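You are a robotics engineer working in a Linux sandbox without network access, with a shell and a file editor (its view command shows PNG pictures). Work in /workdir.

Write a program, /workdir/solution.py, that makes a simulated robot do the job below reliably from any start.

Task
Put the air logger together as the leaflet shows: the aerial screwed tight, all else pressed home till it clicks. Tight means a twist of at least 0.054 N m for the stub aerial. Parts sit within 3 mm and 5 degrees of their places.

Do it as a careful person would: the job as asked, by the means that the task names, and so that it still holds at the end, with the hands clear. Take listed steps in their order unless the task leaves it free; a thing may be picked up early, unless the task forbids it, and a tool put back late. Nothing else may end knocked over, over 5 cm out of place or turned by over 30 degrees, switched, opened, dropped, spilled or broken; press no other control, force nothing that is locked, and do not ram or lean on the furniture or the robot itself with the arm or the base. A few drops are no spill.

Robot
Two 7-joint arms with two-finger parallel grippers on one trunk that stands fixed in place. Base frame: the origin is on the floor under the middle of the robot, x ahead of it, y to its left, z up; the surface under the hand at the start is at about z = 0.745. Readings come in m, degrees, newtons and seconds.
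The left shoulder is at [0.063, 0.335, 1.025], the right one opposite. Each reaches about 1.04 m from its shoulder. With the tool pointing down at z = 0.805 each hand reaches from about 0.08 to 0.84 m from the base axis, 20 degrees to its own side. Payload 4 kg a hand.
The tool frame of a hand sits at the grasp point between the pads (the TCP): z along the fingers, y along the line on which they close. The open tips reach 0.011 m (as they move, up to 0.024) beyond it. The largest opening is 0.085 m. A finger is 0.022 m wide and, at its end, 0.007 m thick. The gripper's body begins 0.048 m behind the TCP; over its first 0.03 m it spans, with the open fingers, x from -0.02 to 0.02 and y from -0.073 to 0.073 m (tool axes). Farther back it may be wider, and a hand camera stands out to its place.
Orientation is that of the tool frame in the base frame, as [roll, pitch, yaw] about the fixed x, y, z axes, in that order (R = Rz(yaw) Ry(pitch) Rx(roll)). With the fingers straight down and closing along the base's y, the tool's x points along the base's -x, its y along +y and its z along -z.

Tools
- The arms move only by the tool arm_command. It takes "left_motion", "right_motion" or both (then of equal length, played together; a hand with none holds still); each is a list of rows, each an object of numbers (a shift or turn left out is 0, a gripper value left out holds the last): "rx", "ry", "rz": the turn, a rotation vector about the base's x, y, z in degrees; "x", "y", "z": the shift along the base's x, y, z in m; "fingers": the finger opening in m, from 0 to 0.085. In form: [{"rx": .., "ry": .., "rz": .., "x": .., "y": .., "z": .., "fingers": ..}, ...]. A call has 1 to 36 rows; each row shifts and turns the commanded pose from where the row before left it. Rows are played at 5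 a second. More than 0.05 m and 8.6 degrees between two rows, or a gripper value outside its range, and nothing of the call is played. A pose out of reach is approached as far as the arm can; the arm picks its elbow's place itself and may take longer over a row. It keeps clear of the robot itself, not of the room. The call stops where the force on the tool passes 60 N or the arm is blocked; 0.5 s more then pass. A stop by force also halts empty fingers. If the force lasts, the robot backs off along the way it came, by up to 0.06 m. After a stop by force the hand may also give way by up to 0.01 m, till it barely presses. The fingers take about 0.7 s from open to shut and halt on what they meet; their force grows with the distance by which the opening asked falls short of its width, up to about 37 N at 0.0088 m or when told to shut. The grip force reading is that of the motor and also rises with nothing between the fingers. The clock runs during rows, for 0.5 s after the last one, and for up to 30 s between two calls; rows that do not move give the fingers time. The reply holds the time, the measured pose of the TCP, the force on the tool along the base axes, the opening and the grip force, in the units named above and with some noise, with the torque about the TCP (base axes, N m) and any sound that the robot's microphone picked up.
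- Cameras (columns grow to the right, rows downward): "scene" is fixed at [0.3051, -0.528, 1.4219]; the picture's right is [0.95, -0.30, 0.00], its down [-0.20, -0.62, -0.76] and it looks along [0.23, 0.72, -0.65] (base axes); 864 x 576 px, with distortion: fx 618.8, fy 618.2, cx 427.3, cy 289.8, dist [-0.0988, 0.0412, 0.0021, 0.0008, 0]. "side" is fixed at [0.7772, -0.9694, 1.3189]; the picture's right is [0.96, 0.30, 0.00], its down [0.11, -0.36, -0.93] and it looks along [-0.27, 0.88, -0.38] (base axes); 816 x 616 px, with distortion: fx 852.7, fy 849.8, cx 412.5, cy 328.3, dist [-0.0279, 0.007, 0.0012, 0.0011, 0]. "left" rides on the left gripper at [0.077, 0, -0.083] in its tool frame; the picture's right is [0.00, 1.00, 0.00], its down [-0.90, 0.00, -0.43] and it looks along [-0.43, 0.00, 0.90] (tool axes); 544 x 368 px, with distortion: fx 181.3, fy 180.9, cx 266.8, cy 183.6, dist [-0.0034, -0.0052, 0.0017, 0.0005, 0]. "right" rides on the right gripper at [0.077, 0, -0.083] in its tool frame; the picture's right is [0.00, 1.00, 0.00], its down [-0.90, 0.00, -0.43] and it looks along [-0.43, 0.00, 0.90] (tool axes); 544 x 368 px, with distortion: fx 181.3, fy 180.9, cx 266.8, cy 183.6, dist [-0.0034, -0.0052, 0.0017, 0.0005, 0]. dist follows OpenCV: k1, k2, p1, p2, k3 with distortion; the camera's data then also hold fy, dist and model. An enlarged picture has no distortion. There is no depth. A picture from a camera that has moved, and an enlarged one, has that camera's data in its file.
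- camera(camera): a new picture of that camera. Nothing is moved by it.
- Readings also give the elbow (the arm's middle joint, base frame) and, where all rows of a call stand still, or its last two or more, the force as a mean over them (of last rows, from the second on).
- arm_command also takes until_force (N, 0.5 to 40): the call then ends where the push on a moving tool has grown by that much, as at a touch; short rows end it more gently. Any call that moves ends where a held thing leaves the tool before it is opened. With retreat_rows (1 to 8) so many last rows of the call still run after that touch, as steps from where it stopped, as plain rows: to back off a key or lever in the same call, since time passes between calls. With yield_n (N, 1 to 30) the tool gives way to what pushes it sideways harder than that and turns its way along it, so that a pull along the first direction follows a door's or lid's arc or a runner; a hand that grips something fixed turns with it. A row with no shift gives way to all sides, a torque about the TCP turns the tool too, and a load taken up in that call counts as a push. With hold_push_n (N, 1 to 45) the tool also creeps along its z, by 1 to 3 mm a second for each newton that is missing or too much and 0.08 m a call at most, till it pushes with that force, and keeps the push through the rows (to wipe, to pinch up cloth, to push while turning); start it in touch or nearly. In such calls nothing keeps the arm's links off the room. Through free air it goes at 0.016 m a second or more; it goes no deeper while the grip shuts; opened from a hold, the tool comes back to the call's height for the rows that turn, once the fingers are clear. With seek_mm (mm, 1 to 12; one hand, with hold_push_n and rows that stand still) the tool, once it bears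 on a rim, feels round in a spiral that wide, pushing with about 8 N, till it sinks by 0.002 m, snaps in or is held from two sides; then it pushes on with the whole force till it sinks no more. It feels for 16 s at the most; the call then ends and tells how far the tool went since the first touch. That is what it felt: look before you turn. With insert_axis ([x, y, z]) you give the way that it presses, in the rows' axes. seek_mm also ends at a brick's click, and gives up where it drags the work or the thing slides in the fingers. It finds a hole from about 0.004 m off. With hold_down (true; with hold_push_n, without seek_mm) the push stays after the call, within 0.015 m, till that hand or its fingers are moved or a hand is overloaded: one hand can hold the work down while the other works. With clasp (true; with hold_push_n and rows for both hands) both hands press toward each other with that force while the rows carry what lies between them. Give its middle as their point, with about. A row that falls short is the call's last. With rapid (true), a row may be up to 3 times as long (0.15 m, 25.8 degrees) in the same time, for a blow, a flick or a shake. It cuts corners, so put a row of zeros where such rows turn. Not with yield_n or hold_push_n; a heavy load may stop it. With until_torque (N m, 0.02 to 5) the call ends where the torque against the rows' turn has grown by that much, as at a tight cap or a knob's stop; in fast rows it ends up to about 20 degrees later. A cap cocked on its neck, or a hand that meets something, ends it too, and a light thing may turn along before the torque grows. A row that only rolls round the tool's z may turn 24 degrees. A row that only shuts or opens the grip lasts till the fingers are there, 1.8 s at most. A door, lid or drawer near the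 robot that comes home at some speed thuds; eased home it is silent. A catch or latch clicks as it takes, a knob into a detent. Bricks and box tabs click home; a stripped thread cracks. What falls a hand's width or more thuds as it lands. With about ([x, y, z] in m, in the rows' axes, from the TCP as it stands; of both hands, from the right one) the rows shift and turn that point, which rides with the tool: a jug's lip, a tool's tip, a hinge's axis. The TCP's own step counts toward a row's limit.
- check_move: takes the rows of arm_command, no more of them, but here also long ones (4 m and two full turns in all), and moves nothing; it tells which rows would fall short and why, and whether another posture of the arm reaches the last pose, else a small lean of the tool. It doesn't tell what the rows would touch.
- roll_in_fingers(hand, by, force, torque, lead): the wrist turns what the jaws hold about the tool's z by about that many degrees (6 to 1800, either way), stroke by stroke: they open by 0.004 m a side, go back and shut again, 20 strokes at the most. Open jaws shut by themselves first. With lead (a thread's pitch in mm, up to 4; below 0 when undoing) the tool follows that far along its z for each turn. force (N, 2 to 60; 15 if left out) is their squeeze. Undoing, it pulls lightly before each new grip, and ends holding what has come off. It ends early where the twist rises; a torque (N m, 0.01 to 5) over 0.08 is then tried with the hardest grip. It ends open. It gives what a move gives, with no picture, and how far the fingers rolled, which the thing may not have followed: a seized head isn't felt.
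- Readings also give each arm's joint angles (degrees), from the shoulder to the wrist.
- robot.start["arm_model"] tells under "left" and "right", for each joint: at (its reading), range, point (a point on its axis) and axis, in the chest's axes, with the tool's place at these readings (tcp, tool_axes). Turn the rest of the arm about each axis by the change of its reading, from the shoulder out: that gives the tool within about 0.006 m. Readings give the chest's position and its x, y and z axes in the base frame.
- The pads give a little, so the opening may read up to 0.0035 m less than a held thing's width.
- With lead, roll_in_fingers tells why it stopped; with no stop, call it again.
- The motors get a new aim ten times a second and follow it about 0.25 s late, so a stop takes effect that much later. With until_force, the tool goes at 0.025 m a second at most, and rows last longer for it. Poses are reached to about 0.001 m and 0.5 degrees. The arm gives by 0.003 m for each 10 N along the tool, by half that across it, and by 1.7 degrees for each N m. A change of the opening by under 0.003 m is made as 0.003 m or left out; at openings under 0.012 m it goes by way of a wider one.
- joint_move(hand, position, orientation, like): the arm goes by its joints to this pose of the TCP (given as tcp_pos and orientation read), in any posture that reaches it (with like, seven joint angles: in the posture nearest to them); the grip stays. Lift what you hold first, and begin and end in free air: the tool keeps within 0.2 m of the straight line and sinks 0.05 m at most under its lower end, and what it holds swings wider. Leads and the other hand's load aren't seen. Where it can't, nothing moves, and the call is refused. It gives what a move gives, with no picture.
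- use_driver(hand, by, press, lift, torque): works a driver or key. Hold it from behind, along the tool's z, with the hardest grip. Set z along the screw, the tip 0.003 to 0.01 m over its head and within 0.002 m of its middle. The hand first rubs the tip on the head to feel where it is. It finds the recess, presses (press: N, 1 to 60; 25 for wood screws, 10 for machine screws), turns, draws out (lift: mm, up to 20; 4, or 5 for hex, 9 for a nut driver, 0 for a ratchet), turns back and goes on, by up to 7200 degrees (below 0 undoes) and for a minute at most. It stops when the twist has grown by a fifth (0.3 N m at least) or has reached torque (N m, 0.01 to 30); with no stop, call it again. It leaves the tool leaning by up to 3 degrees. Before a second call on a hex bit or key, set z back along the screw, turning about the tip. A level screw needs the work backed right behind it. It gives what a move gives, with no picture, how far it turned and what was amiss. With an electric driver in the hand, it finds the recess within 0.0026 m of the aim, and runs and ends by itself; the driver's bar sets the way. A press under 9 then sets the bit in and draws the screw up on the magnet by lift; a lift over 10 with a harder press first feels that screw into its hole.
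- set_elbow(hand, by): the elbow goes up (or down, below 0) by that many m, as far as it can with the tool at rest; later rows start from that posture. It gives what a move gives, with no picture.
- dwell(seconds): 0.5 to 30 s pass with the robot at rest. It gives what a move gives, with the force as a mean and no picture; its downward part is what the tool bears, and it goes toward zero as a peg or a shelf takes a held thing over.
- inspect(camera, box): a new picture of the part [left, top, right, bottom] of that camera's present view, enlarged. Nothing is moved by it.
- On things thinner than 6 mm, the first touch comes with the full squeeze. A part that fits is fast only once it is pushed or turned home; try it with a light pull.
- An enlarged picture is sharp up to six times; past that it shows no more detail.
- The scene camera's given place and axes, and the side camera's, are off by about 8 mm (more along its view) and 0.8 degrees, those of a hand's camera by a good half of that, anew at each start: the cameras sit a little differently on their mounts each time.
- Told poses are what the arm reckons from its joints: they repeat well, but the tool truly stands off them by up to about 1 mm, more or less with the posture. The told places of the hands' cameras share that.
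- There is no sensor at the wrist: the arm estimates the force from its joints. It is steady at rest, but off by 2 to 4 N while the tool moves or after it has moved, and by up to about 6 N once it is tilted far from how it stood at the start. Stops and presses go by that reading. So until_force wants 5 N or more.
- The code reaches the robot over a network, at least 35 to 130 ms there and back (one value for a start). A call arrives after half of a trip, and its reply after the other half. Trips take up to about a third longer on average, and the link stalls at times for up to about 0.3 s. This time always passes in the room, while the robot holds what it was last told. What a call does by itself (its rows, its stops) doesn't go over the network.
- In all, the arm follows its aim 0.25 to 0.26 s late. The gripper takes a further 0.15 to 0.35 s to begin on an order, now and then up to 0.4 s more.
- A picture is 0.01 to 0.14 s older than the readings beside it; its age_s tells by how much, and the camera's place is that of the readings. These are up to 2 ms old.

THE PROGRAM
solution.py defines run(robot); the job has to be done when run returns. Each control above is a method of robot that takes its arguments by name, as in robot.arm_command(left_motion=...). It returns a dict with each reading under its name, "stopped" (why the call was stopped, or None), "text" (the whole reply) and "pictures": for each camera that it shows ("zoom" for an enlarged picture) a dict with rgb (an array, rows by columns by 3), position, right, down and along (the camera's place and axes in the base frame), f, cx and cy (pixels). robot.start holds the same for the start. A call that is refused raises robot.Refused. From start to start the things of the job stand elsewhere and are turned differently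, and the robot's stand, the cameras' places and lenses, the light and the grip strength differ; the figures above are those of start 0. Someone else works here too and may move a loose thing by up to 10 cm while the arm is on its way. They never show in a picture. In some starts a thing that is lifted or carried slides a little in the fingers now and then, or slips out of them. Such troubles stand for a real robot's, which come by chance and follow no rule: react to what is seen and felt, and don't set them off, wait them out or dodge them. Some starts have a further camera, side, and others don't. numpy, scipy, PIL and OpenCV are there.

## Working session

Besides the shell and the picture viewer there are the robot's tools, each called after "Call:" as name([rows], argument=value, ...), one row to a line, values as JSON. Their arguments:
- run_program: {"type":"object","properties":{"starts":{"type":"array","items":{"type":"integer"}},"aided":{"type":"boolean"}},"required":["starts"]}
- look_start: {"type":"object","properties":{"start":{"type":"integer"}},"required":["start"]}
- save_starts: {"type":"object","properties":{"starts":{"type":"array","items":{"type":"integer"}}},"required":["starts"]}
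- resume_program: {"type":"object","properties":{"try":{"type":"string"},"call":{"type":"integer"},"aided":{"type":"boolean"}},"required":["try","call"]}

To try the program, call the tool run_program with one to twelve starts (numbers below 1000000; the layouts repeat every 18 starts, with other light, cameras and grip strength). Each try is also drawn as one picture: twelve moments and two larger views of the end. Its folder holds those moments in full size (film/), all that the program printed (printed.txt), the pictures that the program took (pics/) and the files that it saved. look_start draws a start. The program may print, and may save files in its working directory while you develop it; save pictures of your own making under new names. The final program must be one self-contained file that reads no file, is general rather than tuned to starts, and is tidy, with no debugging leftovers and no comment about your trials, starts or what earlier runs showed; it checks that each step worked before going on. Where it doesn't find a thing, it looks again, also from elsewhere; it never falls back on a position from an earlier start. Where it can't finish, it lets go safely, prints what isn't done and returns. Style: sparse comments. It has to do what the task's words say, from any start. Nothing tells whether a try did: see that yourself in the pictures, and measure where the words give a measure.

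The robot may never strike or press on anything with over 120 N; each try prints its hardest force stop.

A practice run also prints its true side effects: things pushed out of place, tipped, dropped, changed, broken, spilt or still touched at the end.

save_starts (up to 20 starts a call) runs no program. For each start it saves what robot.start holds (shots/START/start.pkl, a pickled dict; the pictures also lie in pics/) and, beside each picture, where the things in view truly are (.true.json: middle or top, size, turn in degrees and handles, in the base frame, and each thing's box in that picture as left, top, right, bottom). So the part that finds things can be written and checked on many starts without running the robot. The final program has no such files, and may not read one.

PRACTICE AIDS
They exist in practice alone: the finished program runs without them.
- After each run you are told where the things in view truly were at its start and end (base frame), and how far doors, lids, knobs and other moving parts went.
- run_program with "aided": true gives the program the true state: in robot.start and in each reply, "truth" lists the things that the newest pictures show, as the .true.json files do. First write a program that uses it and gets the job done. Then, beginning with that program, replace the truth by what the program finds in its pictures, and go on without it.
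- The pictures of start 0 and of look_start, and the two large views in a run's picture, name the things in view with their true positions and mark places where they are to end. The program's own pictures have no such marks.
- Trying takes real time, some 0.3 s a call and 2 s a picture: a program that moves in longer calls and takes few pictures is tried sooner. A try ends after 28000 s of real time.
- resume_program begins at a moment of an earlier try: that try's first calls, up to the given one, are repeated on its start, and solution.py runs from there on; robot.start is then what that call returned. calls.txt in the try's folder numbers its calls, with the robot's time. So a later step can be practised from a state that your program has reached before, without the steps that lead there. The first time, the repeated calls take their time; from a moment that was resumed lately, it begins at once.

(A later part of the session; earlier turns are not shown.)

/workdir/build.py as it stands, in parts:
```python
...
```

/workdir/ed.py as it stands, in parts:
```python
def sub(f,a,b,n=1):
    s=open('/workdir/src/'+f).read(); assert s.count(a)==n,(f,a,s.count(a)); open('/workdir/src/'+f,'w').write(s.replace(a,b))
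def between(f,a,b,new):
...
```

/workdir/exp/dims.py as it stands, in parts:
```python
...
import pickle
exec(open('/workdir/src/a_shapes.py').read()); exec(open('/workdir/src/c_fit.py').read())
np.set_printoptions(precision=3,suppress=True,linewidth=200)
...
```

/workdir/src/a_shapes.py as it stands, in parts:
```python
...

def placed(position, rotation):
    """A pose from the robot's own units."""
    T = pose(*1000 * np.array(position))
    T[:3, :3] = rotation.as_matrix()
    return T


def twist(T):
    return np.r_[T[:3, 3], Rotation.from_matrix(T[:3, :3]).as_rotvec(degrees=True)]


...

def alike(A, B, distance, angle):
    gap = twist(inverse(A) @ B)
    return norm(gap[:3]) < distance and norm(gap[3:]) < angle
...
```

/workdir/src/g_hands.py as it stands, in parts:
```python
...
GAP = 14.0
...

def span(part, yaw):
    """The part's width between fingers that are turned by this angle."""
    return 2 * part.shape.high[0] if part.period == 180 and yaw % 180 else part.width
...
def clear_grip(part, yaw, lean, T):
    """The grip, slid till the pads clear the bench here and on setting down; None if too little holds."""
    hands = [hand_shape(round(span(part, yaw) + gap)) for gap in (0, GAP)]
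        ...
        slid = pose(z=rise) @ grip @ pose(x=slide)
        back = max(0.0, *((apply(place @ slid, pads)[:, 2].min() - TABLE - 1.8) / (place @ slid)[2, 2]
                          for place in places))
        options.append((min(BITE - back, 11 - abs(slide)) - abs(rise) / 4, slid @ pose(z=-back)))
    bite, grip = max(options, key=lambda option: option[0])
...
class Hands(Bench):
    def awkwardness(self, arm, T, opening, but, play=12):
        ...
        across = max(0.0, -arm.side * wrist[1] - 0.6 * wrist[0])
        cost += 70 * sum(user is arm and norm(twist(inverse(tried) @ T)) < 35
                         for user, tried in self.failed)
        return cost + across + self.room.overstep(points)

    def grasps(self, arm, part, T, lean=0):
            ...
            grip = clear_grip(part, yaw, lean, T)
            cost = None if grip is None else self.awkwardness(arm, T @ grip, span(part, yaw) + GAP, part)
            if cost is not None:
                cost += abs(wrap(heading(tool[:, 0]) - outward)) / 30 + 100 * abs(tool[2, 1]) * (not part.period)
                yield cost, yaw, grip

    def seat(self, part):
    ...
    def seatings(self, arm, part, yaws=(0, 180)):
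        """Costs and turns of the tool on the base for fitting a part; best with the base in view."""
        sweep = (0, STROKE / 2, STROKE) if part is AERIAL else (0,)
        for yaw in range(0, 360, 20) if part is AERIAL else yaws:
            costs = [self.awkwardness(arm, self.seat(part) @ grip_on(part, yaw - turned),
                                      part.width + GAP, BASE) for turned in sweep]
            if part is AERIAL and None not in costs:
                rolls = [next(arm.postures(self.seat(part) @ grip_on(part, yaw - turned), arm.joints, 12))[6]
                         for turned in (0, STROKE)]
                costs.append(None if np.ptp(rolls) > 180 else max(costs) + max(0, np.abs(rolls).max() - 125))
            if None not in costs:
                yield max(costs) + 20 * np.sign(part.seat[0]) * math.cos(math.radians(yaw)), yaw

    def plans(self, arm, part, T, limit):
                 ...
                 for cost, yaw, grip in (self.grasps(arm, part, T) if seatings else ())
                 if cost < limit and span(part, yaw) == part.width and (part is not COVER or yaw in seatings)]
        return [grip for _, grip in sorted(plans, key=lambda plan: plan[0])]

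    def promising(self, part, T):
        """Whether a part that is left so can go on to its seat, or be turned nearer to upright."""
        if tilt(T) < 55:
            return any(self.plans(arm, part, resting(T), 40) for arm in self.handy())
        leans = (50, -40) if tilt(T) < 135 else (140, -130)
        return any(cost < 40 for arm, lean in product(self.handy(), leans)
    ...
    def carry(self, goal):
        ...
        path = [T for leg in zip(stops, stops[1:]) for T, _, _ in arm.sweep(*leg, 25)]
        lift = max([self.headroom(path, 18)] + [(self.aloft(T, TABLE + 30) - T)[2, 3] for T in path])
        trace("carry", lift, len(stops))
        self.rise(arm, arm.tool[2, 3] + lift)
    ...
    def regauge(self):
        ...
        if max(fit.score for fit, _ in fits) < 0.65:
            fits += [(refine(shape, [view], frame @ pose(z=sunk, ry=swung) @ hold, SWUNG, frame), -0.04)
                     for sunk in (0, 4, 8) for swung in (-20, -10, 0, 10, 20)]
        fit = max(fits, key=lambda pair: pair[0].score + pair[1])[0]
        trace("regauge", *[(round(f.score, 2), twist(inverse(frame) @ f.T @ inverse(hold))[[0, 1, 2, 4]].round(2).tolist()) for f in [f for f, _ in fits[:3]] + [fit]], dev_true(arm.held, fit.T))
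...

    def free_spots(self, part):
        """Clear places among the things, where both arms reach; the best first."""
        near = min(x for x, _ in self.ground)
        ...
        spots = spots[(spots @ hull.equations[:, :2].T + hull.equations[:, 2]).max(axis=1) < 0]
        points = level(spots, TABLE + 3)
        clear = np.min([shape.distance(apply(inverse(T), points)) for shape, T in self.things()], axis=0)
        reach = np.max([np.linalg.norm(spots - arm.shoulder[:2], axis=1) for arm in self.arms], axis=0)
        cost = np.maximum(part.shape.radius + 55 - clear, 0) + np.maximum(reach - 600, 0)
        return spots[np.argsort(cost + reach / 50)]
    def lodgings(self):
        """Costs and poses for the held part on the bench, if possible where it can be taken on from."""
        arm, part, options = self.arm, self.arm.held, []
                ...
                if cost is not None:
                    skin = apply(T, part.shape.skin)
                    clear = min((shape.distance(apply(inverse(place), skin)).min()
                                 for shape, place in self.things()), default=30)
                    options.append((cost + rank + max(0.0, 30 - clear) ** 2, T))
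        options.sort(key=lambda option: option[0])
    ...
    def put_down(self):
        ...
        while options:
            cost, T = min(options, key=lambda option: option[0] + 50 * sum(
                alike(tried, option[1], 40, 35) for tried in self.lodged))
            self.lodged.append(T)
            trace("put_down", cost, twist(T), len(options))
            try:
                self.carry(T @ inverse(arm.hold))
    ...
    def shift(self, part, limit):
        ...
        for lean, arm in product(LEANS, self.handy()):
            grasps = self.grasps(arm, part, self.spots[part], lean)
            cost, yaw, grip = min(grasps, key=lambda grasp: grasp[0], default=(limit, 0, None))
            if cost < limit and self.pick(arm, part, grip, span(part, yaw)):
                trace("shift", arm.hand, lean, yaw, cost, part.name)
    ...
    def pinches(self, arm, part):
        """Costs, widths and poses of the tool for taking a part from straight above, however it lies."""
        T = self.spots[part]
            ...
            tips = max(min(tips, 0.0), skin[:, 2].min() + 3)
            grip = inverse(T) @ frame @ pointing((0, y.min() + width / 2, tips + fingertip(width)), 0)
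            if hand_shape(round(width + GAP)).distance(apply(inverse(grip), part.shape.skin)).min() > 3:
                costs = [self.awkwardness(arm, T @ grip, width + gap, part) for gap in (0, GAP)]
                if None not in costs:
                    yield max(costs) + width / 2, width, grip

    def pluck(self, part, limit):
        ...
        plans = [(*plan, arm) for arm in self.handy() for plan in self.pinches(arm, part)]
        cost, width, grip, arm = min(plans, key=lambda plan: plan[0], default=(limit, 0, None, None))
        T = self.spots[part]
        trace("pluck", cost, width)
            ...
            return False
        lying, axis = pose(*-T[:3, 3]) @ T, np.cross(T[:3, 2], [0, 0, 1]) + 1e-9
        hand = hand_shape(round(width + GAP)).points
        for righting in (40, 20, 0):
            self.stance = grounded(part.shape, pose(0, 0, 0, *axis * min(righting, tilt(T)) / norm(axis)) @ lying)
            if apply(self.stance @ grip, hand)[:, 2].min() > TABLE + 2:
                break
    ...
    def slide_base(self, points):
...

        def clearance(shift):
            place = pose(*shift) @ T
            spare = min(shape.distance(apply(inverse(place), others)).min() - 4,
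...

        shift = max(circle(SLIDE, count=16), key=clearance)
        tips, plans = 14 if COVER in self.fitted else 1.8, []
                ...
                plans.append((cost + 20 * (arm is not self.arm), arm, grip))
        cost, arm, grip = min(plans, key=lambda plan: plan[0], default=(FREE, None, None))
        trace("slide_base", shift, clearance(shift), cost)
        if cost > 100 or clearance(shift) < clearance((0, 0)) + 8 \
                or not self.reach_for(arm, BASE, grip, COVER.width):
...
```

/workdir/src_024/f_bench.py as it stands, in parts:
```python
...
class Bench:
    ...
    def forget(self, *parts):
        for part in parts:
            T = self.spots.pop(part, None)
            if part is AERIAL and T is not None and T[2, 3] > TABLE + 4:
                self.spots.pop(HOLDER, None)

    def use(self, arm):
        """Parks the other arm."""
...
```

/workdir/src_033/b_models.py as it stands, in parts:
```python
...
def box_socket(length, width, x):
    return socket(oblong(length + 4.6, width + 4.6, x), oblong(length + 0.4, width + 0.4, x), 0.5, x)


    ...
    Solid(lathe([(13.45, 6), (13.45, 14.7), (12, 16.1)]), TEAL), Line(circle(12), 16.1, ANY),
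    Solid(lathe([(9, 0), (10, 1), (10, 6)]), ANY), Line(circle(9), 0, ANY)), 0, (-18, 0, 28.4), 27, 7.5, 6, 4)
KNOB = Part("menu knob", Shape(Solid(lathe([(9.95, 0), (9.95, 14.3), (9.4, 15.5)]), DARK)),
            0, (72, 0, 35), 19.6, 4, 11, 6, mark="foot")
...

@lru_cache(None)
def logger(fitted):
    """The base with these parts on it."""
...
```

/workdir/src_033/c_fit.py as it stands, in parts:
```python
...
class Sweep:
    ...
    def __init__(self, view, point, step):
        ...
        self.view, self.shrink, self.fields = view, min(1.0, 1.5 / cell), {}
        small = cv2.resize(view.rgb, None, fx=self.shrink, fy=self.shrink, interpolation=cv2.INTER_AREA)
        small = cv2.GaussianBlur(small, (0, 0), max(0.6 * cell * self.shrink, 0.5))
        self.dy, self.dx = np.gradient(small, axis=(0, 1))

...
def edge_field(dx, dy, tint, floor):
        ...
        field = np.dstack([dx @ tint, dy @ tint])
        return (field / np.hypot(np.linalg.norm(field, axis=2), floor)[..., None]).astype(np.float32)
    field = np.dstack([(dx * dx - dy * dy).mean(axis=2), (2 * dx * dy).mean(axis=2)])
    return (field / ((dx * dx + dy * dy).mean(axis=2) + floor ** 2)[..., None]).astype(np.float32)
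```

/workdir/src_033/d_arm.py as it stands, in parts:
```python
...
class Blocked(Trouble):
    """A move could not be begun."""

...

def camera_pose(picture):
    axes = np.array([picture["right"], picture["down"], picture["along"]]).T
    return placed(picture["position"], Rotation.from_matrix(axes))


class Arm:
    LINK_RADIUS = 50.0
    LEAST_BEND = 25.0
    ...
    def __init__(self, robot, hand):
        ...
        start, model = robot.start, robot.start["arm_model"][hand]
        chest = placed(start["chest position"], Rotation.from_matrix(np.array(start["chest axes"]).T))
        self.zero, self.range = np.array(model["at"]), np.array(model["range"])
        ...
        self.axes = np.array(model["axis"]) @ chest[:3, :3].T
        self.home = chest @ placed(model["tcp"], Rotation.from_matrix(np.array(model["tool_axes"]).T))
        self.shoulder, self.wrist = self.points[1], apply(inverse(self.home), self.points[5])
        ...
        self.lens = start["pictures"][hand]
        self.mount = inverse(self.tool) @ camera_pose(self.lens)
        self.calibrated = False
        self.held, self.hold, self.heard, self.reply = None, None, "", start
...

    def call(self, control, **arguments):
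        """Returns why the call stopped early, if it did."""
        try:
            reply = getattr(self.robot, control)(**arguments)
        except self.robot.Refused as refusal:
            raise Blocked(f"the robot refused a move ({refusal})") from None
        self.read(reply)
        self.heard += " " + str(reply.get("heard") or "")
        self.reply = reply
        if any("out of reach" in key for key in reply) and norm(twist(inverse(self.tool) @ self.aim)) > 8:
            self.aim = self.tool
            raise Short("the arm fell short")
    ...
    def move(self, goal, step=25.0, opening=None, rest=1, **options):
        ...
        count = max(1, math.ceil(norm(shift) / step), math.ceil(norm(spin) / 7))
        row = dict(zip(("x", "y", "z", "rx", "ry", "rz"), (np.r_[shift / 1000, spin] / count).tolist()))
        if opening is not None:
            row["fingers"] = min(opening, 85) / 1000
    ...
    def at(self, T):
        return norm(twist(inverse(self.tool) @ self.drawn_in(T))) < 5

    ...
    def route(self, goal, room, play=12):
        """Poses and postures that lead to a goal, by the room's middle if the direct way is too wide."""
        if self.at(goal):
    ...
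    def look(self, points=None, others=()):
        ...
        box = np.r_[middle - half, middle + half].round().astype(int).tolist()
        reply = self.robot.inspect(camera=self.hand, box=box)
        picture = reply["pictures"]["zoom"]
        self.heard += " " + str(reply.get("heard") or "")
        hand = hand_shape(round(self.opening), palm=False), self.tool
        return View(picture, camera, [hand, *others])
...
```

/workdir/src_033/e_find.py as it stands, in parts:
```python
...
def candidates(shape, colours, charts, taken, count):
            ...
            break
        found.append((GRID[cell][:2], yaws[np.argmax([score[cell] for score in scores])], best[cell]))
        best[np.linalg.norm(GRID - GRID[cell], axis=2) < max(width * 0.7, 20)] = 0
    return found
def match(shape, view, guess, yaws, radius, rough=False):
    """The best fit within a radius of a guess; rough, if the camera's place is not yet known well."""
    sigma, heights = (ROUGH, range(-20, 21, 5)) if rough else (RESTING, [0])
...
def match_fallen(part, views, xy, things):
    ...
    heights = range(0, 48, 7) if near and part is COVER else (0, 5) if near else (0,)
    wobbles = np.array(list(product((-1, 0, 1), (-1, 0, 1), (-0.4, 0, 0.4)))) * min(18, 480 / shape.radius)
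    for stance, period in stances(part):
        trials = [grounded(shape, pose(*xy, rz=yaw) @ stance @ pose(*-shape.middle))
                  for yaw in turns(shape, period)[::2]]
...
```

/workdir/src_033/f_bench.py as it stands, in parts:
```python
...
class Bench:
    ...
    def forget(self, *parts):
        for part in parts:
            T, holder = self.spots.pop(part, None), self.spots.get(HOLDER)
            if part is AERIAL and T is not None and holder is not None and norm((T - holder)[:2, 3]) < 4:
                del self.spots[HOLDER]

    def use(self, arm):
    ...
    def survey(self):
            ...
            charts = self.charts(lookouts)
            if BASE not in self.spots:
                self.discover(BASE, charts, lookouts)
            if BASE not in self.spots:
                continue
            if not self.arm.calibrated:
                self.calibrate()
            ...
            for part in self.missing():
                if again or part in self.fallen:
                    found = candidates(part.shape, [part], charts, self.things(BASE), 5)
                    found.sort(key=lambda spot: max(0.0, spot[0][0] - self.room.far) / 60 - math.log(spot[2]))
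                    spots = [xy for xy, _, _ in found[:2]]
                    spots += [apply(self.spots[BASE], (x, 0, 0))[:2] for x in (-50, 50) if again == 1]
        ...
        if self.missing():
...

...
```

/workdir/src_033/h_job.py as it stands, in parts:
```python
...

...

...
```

```bash
cd /workdir && cat > /tmp/e2.py <<'EOF'
import sys; sys.path.insert(0,'/workdir')
from ed import *
sub('b_models.py','''    return socket(oblong(length + 4.6, width + 4.6, x), oblong(length + 0.4, width + 0.4, x), 0.5, x)
''','''    outside, inside = (oblong(length + extra, width + extra, x) for extra in (4.6, 0.4))
    return socket(outside, inside, 0.5, x)
''')
sub('b_models.py','''Line(circle(9), 0, ANY)), 0, (-18, 0, 28.4), 27, 7.5, 6, 4)''','''Line(circle(9), 0, ANY)),
    0, (-18, 0, 28.4), 27, 7.5, 6, 4)''')
sub('c_fit.py','''        small = cv2.resize(view.rgb, None, fx=self.shrink, fy=self.shrink, interpolation=cv2.INTER_AREA)
''','''        small = cv2.resize(view.rgb, None, fx=self.shrink, fy=self.shrink,
                           interpolation=cv2.INTER_AREA)
''')
sub('c_fit.py','''        return (field / np.hypot(np.linalg.norm(field, axis=2), floor)[..., None]).astype(np.float32)
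    field = np.dstack([(dx * dx - dy * dy).mean(axis=2), (2 * dx * dy).mean(axis=2)])
    return (field / ((dx * dx + dy * dy).mean(axis=2) + floor ** 2)[..., None]).astype(np.float32)
''','''        strength = np.hypot(np.linalg.norm(field, axis=2), floor)
    else:
        field = np.dstack([(dx * dx - dy * dy).mean(axis=2), (2 * dx * dy).mean(axis=2)])
        strength = (dx * dx + dy * dy).mean(axis=2) + floor ** 2
    return (field / strength[..., None]).astype(np.float32)
''')
sub('a_shapes.py','''def placed(position, rotation):
    """A pose from the robot's own units."""
    T = pose(*1000 * np.array(position))
    T[:3, :3] = rotation.as_matrix()
    return T
''','''def placed(position, rotation):
    """A pose from the robot's own units."""
    T = pose(*1000 * np.array(position))
    T[:3, :3] = rotation.as_matrix()
    return T


def frame_of(position, axes):
    return placed(position, Rotation.from_matrix(np.array(axes).T))
''')
sub('d_arm.py','''def camera_pose(picture):
    axes = np.array([picture["right"], picture["down"], picture["along"]]).T
    return placed(picture["position"], Rotation.from_matrix(axes))


''','')
sub('d_arm.py','''placed(start["chest position"], Rotation.from_matrix(np.array(start["chest axes"]).T))''','''frame_of(start["chest position"], start["chest axes"])''')
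sub('d_arm.py','''placed(model["tcp"], Rotation.from_matrix(np.array(model["tool_axes"]).T))''','''frame_of(model["tcp"], model["tool_axes"])''')
sub('d_arm.py','''        self.mount = inverse(self.tool) @ camera_pose(self.lens)
''','''        axes = [self.lens[name] for name in ("right", "down", "along")]
        self.mount = inverse(self.tool) @ frame_of(self.lens["position"], axes)
''')
sub('d_arm.py','''    def call(self, control, **arguments):
        """Returns why the call stopped early, if it did."""
        try:
            reply = getattr(self.robot, control)(**arguments)
        except self.robot.Refused as refusal:
            raise Blocked(f"the robot refused a move ({refusal})") from None
        self.read(reply)
        self.heard += " " + str(reply.get("heard") or "")
        self.reply = reply
        if any("out of reach" in key for key in reply) and norm(twist(inverse(self.tool) @ self.aim)) > 8:
''','''    def ask(self, control, **arguments):
        try:
            reply = getattr(self.robot, control)(**arguments)
        except self.robot.Refused as refusal:
            raise Blocked(f"the robot refused a call ({refusal})") from None
        self.heard += " " + str(reply.get("heard") or "")
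        return reply

    def call(self, control, **arguments):
        """Returns why the call stopped early, if it did."""
        self.reply = reply = self.ask(control, **arguments)
        self.read(reply)
        if any("out of reach" in key for key in reply) and apart(self.tool, self.aim) > 8:
''')
sub('d_arm.py','''        reply = self.robot.inspect(camera=self.hand, box=box)
        picture = reply["pictures"]["zoom"]
        self.heard += " " + str(reply.get("heard") or "")
''','''        picture = self.ask("inspect", camera=self.hand, box=box)["pictures"]["zoom"]
''')
sub('d_arm.py','''    """A move could not be begun."""''','''    """A call could not be begun."""''')
sub('d_arm.py','''norm(twist(inverse(self.tool) @ self.drawn_in(T))) < 5''','''apart(self.tool, self.drawn_in(T)) < 5''')
sub('g_hands.py','''        cost += 70 * sum(user is arm and norm(twist(inverse(tried) @ T)) < 35
                         for user, tried in self.failed)
''','''        cost += 70 * sum(user is arm and apart(tried, T) < 35 for user, tried in self.failed)
''')
sub('a_shapes.py','''def alike(A, B, distance, angle):
''','''def apart(A, B):
    """How much two poses differ, a degree counting as a millimetre."""
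    return norm(twist(inverse(A) @ B))


def alike(A, B, distance, angle):
''')
sub('d_arm.py','''        row = dict(zip(("x", "y", "z", "rx", "ry", "rz"), (np.r_[shift / 1000, spin] / count).tolist()))
''','''        row = row_of(shift / count, spin / count)
''')
sub('d_arm.py','''class Arm:
''','''def row_of(shift, spin=(0, 0, 0)):
    values = np.r_[np.divide(shift, 1000), spin].tolist()
    return dict(zip(("x", "y", "z", "rx", "ry", "rz"), values))


class Arm:
''')
sub('h_job.py','''        self.arm.play([{"x": x, "y": y} for x, y in (np.diff(path, axis=0) / 1000).tolist()])
''','''        self.arm.play([row_of(step) for step in level(np.diff(path, axis=0), 0.0)])
''')
sub('h_job.py','''        row = dict(zip(("rx", "ry", "rz"), (arm.aim[:3, 2] * angle / count).tolist()))
''','''        row = row_of((0, 0, 0), arm.aim[:3, 2] * angle / count)
''')
sub('d_arm.py','''"""Poses and postures that lead to a goal, by the room's middle if the direct way is too wide."""''','''"""Poses and postures that lead to a goal, by the middle if the direct way is too wide."""''')
sub('e_find.py','''        found.append((GRID[cell][:2], yaws[np.argmax([score[cell] for score in scores])], best[cell]))
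''','''        yaw = yaws[np.argmax([score[cell] for score in scores])]
        found.append((GRID[cell][:2], yaw, best[cell]))
''')
sub('e_find.py','''"""The best fit within a radius of a guess; rough, if the camera's place is not yet known well."""''','''"""The best fit within a radius of a guess; rough, if the camera is not yet calibrated."""''')
sub('e_find.py','''    wobbles = np.array(list(product((-1, 0, 1), (-1, 0, 1), (-0.4, 0, 0.4)))) * min(18, 480 / shape.radius)
''','''    wobbles = np.array(list(product((-1, 0, 1), (-1, 0, 1), (-0.4, 0, 0.4))))
    wobbles *= min(18, 480 / shape.radius)
''')
sub('f_bench.py','''            T, holder = self.spots.pop(part, None), self.spots.get(HOLDER)
            if part is AERIAL and T is not None and holder is not None and norm((T - holder)[:2, 3]) < 4:
                del self.spots[HOLDER]
''','''            T = self.spots.pop(part, None)
            if part is AERIAL and T is not None and HOLDER in self.spots:
                if norm((T - self.spots[HOLDER])[:2, 3]) < 4:
                    del self.spots[HOLDER]
''')
sub('f_bench.py','''                if again or part in self.fallen:
                    found = candidates(part.shape, [part], charts, self.things(BASE), 5)
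                    found.sort(key=lambda spot: max(0.0, spot[0][0] - self.room.far) / 60 - math.log(spot[2]))
                    spots = [xy for xy, _, _ in found[:2]]
                    spots += [apply(self.spots[BASE], (x, 0, 0))[:2] for x in (-50, 50) if again == 1]
                    self.locate(part, spots)
        if self.missing():
            raise Trouble("not found: " + ", ".join(part.name for part in self.missing()))
''','''                if again or part in self.fallen:
                    self.locate(part, self.suspects(part, charts, again == 1))
        if self.missing():
            raise Trouble("not found: " + names(self.missing()))

    def suspects(self, part, charts, on_base):
        """Spots at which a part that was not found upright may lie."""
        found = candidates(part.shape, [part], charts, self.things(BASE), 5)
        found.sort(key=lambda spot: max(0.0, spot[0][0] - self.room.far) / 60 - math.log(spot[2]))
        ends = [apply(self.spots[BASE], (x, 0, 0))[:2] for x in (-50, 50) if on_base]
        return [xy for xy, _, _ in found[:2]] + ends
''')
sub('b_models.py','''@lru_cache(None)
def logger(fitted):''','''def names(parts):
    return ", ".join(part.name for part in parts)


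@lru_cache(None)
def logger(fitted):''')
sub('h_job.py','''    print("Not fitted: " + ", ".join(part.name for part in left) if left else "The logger is assembled.")
''','''    print("Not done: " + names(left) if left else "The logger is assembled.")
''')
sub('f_bench.py','''        for lookout in sorted(lookouts, key=lambda L: abs(norm((L @ self.arm.mount - T)[:2, 3]) - 170))[:3]:
            self.arm.travel(lookout, self.room)
''','''        ranges = np.array([norm((lookout @ self.arm.mount - T)[:2, 3]) for lookout in lookouts])
        for best in np.argsort(abs(ranges - 170))[:3]:
            self.arm.travel(lookouts[best], self.room)
''')
sub('g_hands.py','''"""The grip, slid till the pads clear the bench here and on setting down; None if too little holds."""''','''"""The grip, slid till the pads clear the bench here and on setting down; None if it can't."""''')
sub('g_hands.py','''        back = max(0.0, *((apply(place @ slid, pads)[:, 2].min() - TABLE - 1.8) / (place @ slid)[2, 2]
                          for place in places))
''','''        back = max(0.0, *((apply(tool, pads)[:, 2].min() - TABLE - 1.8) / tool[2, 2]
                          for tool in (place @ slid for place in places)))
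''')
sub('g_hands.py','''            cost = None if grip is None else self.awkwardness(arm, T @ grip, span(part, yaw) + GAP, part)
            if cost is not None:
                cost += abs(wrap(heading(tool[:, 0]) - outward)) / 30 + 100 * abs(tool[2, 1]) * (not part.period)
                yield cost, yaw, grip
''','''            if grip is None:
                continue
            cost = self.awkwardness(arm, T @ grip, span(part, yaw) + GAP, part)
            if cost is not None:
                cost += abs(wrap(heading(tool[:, 0]) - outward)) / 30
                yield cost + 100 * abs(tool[2, 1]) * (not part.period), yaw, grip
''')
sub('g_hands.py','''        """Costs and turns of the tool on the base for fitting a part; best with the base in view."""
        sweep = (0, STROKE / 2, STROKE) if part is AERIAL else (0,)
        for yaw in range(0, 360, 20) if part is AERIAL else yaws:
            costs = [self.awkwardness(arm, self.seat(part) @ grip_on(part, yaw - turned),
                                      part.width + GAP, BASE) for turned in sweep]
            if part is AERIAL and None not in costs:
                rolls = [next(arm.postures(self.seat(part) @ grip_on(part, yaw - turned), arm.joints, 12))[6]
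                         for turned in (0, STROKE)]
                costs.append(None if np.ptp(rolls) > 180 else max(costs) + max(0, np.abs(rolls).max() - 125))
            if None not in costs:
                yield max(costs) + 20 * np.sign(part.seat[0]) * math.cos(math.radians(yaw)), yaw
''','''        """Costs and turns of the tool for fitting a part; best with the base in view."""
        sweep = (0, STROKE / 2, STROKE) if part is AERIAL else (0,)
        for yaw in range(0, 360, 20) if part is AERIAL else yaws:
            tools = [self.seat(part) @ grip_on(part, yaw - turned) for turned in sweep]
            costs = [self.awkwardness(arm, T, part.width + GAP, BASE) for T in tools]
            if None in costs:
                continue
            cost = max(costs) + 20 * np.sign(part.seat[0]) * math.cos(math.radians(yaw))
            if part is AERIAL:
                rolls = [next(arm.postures(T, arm.joints, 12))[6] for T in tools[::2]]
                if np.ptp(rolls) > 180:
                    continue
                cost += max(0, np.abs(rolls).max() - 125)
            yield cost, yaw
''')
sub('g_hands.py','''                 if cost < limit and span(part, yaw) == part.width and (part is not COVER or yaw in seatings)]
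''','''                 if cost < limit and span(part, yaw) == part.width
                 and (part is not COVER or yaw in seatings)]
''')
sub('g_hands.py','''        lift = max([self.headroom(path, 18)] + [(self.aloft(T, TABLE + 30) - T)[2, 3] for T in path])
''','''        lift = max(self.headroom(path, 18), 0, *((self.aloft(T, TABLE + 30) - T)[2, 3] for T in path))
''')
sub('g_hands.py','''        lift = max(self.headroom(path, 18), 0, *((self.aloft(T, TABLE + 30) - T)[2, 3] for T in path))
''','''        sags = [(self.aloft(T, TABLE + 30) - T)[2, 3] for T in path]
        lift = max([self.headroom(path, 18), *sags])
''')
sub('g_hands.py','''            fits += [(refine(shape, [view], frame @ pose(z=sunk, ry=swung) @ hold, SWUNG, frame), -0.04)
                     for sunk in (0, 4, 8) for swung in (-20, -10, 0, 10, 20)]
''','''            for sunk, swung in product((0, 4, 8), (-20, -10, 0, 10, 20)):
                slid = frame @ pose(z=sunk, ry=swung) @ hold
                fits.append((refine(shape, [view], slid, SWUNG, frame), -0.04))
''')
sub('g_hands.py','''        points = level(spots, TABLE + 3)
        clear = np.min([shape.distance(apply(inverse(T), points)) for shape, T in self.things()], axis=0)
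        reach = np.max([np.linalg.norm(spots - arm.shoulder[:2], axis=1) for arm in self.arms], axis=0)
''','''        clear = self.clearance(level(spots, TABLE + 3))
        reach = np.maximum(*(np.linalg.norm(spots - arm.shoulder[:2], axis=1) for arm in self.arms))
''')
sub('g_hands.py','''    def free_spots(self, part):
''','''    def clearance(self, points):
        """How far each point is from the nearest thing."""
        gaps = [shape.distance(apply(inverse(T), points)) for shape, T in self.things()]
        return np.min([np.full(len(points), FREE), *gaps], axis=0)

    def free_spots(self, part):
''')
sub('g_hands.py','''                    skin = apply(T, part.shape.skin)
                    clear = min((shape.distance(apply(inverse(place), skin)).min()
                                 for shape, place in self.things()), default=30)
''','''                    clear = self.clearance(apply(T, part.shape.skin)).min()
''')
sub('g_hands.py','''"""Costs and poses for the held part on the bench, if possible where it can be taken on from."""''','''"""Costs and poses for the held part on the bench, best where it can be taken on from."""''')
sub('g_hands.py','''        if tilt(T) < 55:
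            return any(self.plans(arm, part, resting(T), 40) for arm in self.handy())
''','''        if BASE not in self.spots:
            return True
        if tilt(T) < 55:
            return any(self.plans(arm, part, resting(T), 40) for arm in self.handy())
''')
sub('g_hands.py','''"""Costs, widths and poses of the tool for taking a part from straight above, however it lies."""''','''"""Costs, widths and poses of the tool for taking a part from above, however it lies."""''')
sub('g_hands.py','''            grip = inverse(T) @ frame @ pointing((0, y.min() + width / 2, tips + fingertip(width)), 0)
            if hand_shape(round(width + GAP)).distance(apply(inverse(grip), part.shape.skin)).min() > 3:
                costs = [self.awkwardness(arm, T @ grip, width + gap, part) for gap in (0, GAP)]
                if None not in costs:
                    yield max(costs) + width / 2, width, grip
''','''            tool = pointing((0, y.min() + width / 2, tips + fingertip(width)), 0)
            if hand_shape(round(width + GAP)).distance(apply(inverse(tool), skin)).min() > 3:
                costs = [self.awkwardness(arm, frame @ tool, width + gap, part) for gap in (0, GAP)]
                if None not in costs:
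                    yield max(costs) + width / 2, width, inverse(T) @ frame @ tool
''')
sub('g_hands.py','''        cost, width, grip, arm = min(plans, key=lambda plan: plan[0], default=(limit, 0, None, None))
''','''        cost, width, grip, arm = cheapest(plans, 4)
''')
sub('g_hands.py','''            grasps = self.grasps(arm, part, self.spots[part], lean)
            cost, yaw, grip = min(grasps, key=lambda grasp: grasp[0], default=(limit, 0, None))
''','''            cost, yaw, grip = cheapest(self.grasps(arm, part, self.spots[part], lean), 3)
''')
sub('g_hands.py','''        cost, arm, grip = min(plans, key=lambda plan: plan[0], default=(FREE, None, None))
''','''        cost, arm, grip = cheapest(plans, 3)
''')
sub('g_hands.py','''def span(part, yaw):
''','''def cheapest(plans, length):
    """The plan whose first entry, its cost, is least."""
    return min(plans, key=lambda plan: plan[0], default=[math.inf] + [None] * (length - 1))


def span(part, yaw):
''')
sub('g_hands.py','''        lying, axis = pose(*-T[:3, 3]) @ T, np.cross(T[:3, 2], [0, 0, 1]) + 1e-9
''','''        lying, axis = pose(*-T[:3, 3]) @ T, np.cross(T[:3, 2], [0, 0, 1]) + 1e-9
''')
sub('g_hands.py','''            self.stance = grounded(part.shape, pose(0, 0, 0, *axis * min(righting, tilt(T)) / norm(axis)) @ lying)
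''','''            spin = axis / norm(axis) * min(righting, tilt(T))
            self.stance = grounded(part.shape, pose(0, 0, 0, *spin) @ lying)
''')
sub('g_hands.py','''        def clearance(shift):
''','''        def room_after(shift):
''')
sub('g_hands.py','''key=clearance)''','''key=room_after)''')
sub('g_hands.py','''shift, clearance(shift), cost)''','''shift, room_after(shift), cost)''')
sub('g_hands.py','''clearance(shift) < clearance((0, 0)) + 8''','''room_after(shift) < room_after((0, 0)) + 8''')
sub('g_hands.py','''            cost, T = min(options, key=lambda option: option[0] + 50 * sum(
                alike(tried, option[1], 40, 35) for tried in self.lodged))
            self.lodged.append(T)
            trace("put_down", cost, twist(T), len(options))
''','''            _, T = min(options, key=lambda option: option[0] + 50 * sum(
                alike(tried, option[1], 40, 35) for tried in self.lodged))
            self.lodged.append(T)
            trace("put_down", _, twist(T), len(options))
''')
sub('h_job.py','''        askew = abs(wrap(heading(T[:, 0]) * 360 / part.period)) * part.period / 360 if part.period else 0
        return norm(T[:2, 3]) < 1.6 and T[2, 3] < part.inside + 0.5 and max(tilt(T), askew) < 5
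''','''        askew = abs(math.remainder(heading(T[:, 0]), part.period)) if part.period else 0
        return norm(T[:2, 3]) < 1.6 and T[2, 3] < part.inside + 0.5 and max(tilt(T), askew) < 5
''')
sub('h_job.py','''"""Lowers the part till it bears and pushes it in; again, a little aside, if it meets a rim."""''','''"""Lowers the part and pushes it in; again, a little aside, if it meets a rim."""''')
sub('h_job.py','''"""Turns the aerial down its thread, and at the last by feel, till twice running it is tight."""''','''"""Turns the aerial down its thread, at the last by feel, till twice running it is tight."""''')
sub('h_job.py','''            stopped = arm.call("roll_in_fingers", hand=arm.hand, by=STROKE, force=30, torque=TWIST, lead=PITCH)
''','''            stopped = arm.call("roll_in_fingers", hand=arm.hand, by=STROKE, force=30,
                               torque=TWIST, lead=PITCH)
''')
EOF
python /tmp/e2.py && grep -n '.\{101,\}' src/*.py | grep -v 'trace(' ; cat /tmp/t30a.txt | cut -c1-260
```

```text
0 gas 91:l50 l0 (6s) | gas 180:swap r130 swap l50 l0 (9s)
1 menu90:l90 swap r50 r0 (10s) | menu180:l140 swap B swap l90 swap r50 r0 (12s)
2 aeri93:l90 l50 l0 (10s) | disp180:l180 l140 l50 l0 (10s)
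3 disp90:l50 l0 (3s) | disp90:l50 l0 (3s)
4 inle180:l140 l50 l0 (8s) | inle90:l0 l90 settle70 l20 l0 (12s)
```

```bash
cd /workdir && python build.py final && cat > /tmp/lint.py <<'EOF'
import ast,re,collections
src=open('/workdir/solution.py').read(); tree=ast.parse(src)
uses=collections.Counter()
for n in ast.walk(tree):
    if isinstance(n,ast.Name) and isinstance(n.ctx,ast.Load): uses[n.id]+=1
    if isinstance(n,ast.Attribute) and isinstance(n.ctx,ast.Load): uses[n.attr]+=1
for n in ast.walk(tree):
    if isinstance(n,(ast.FunctionDef,ast.ClassDef)) and not uses[n.name] and not n.name.startswith('__'): print('unused def',n.name)
    if isinstance(n,ast.Attribute) and isinstance(n.ctx,ast.Store) and not uses[n.attr]: print('unused attr',n.attr)
    if isinstance(n,(ast.Import,ast.ImportFrom)):
        for a in n.names:
            if not uses[a.asname or a.name]: print('unused import',a.name)
    if isinstance(n,ast.FunctionDef):
        loads={x.id for x in ast.walk(n) if isinstance(x,ast.Name) and isinstance(x.ctx,ast.Load)}
        for x in ast.walk(n):
            if isinstance(x,ast.Name) and isinstance(x.ctx,ast.Store) and x.id not in loads and x.id!='_': print('unused local',n.name,x.id)
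        for a in n.args.args:
            if a.arg not in loads and a.arg!='self': print('unused arg',n.name,a.arg)
for n in tree.body:
    if isinstance(n,ast.Assign):
        for x in ast.walk(n):
            if isinstance(x,ast.Name) and isinstance(x.ctx,ast.Store) and not uses[x.id]: print('unused global',x.id)
import builtins
stores={x.id for x in ast.walk(tree) if isinstance(x,ast.Name) and isinstance(x.ctx,ast.Store)}|{x.name for x in ast.walk(tree) if isinstance(x,(ast.FunctionDef,ast.ClassDef,ast.ExceptHandler))}|{x.arg for x in ast.walk(tree) if isinstance(x,ast.arg)}|{a.asname or a.name for n in ast.walk(tree) if isinstance(n,(ast.Import,ast.ImportFrom)) for a in n.names}|set(dir(builtins))
for x in ast.walk(tree):
    if isinstance(x,ast.Name) and x.id not in stores: print('undefined',x.id,x.lineno)
print(max(map(len,src.splitlines())), re.findall(r'\n\n\n\n',src))
EOF
python /tmp/lint.py; grep -n "#" solution.py; cat /tmp/t30a.txt | cut -c1-260
```

```text
2007 lines
unused def run
100 []
18:# ---------------------------------------------------------------- poses
96:# ---------------------------------------------------------------- shapes
98:# A tint is the mix of red, green and blue that is higher inside an edge than outside.
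267:# ---------------------------------------------------------------- the kit
273:    period: float           # the turn after which it looks the same; 0 if round
274:    seat: tuple = None      # where its foot ends up on the base
275:    width: float = 0.0      # between the fingers
276:    tips: float = 0.0       # height of the fingertips over its foot
277:    entry: float = 0.0      # height over the seat at which it can first touch
278:    inside: float = 0.0     # height over the seat below which it has surely entered
279:    rim: np.ndarray = None  # outside of its socket
280:    mark: str = None        # the end that bears a dark label, fan or bore
360:# ---------------------------------------------------------------- the hand, in its tool frame
398:# ---------------------------------------------------------------- fitting shapes to pictures
590:# ---------------------------------------------------------------- one arm
717:    # ---- postures
833:    # ---- the hand's camera
882:# ---------------------------------------------------------------- finding things on the bench
1078:# ---------------------------------------------------------------- knowing where things are
1338:# ---------------------------------------------------------------- picking up and putting down
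1718:# ---------------------------------------------------------------- the job
0 gas 91:l50 l0 (6s) | gas 180:swap r130 swap l50 l0 (9s)
1 menu90:l90 swap r50 r0 (10s) | menu180:l140 swap B swap l90 swap r50 r0 (12s)
2 aeri93:l90 l50 l0 (10s) | disp180:l180 l140 l50 l0 (10s)
3 disp90:l50 l0 (3s) | disp90:l50 l0 (3s)
4 inle180:l140 l50 l0 (8s) | inle90:l0 l90 settle70 l20 l0 (12s)
5 batt90:swap r50 r0 (5s) | batt180:l140 swap r50 r0 (7s)
```

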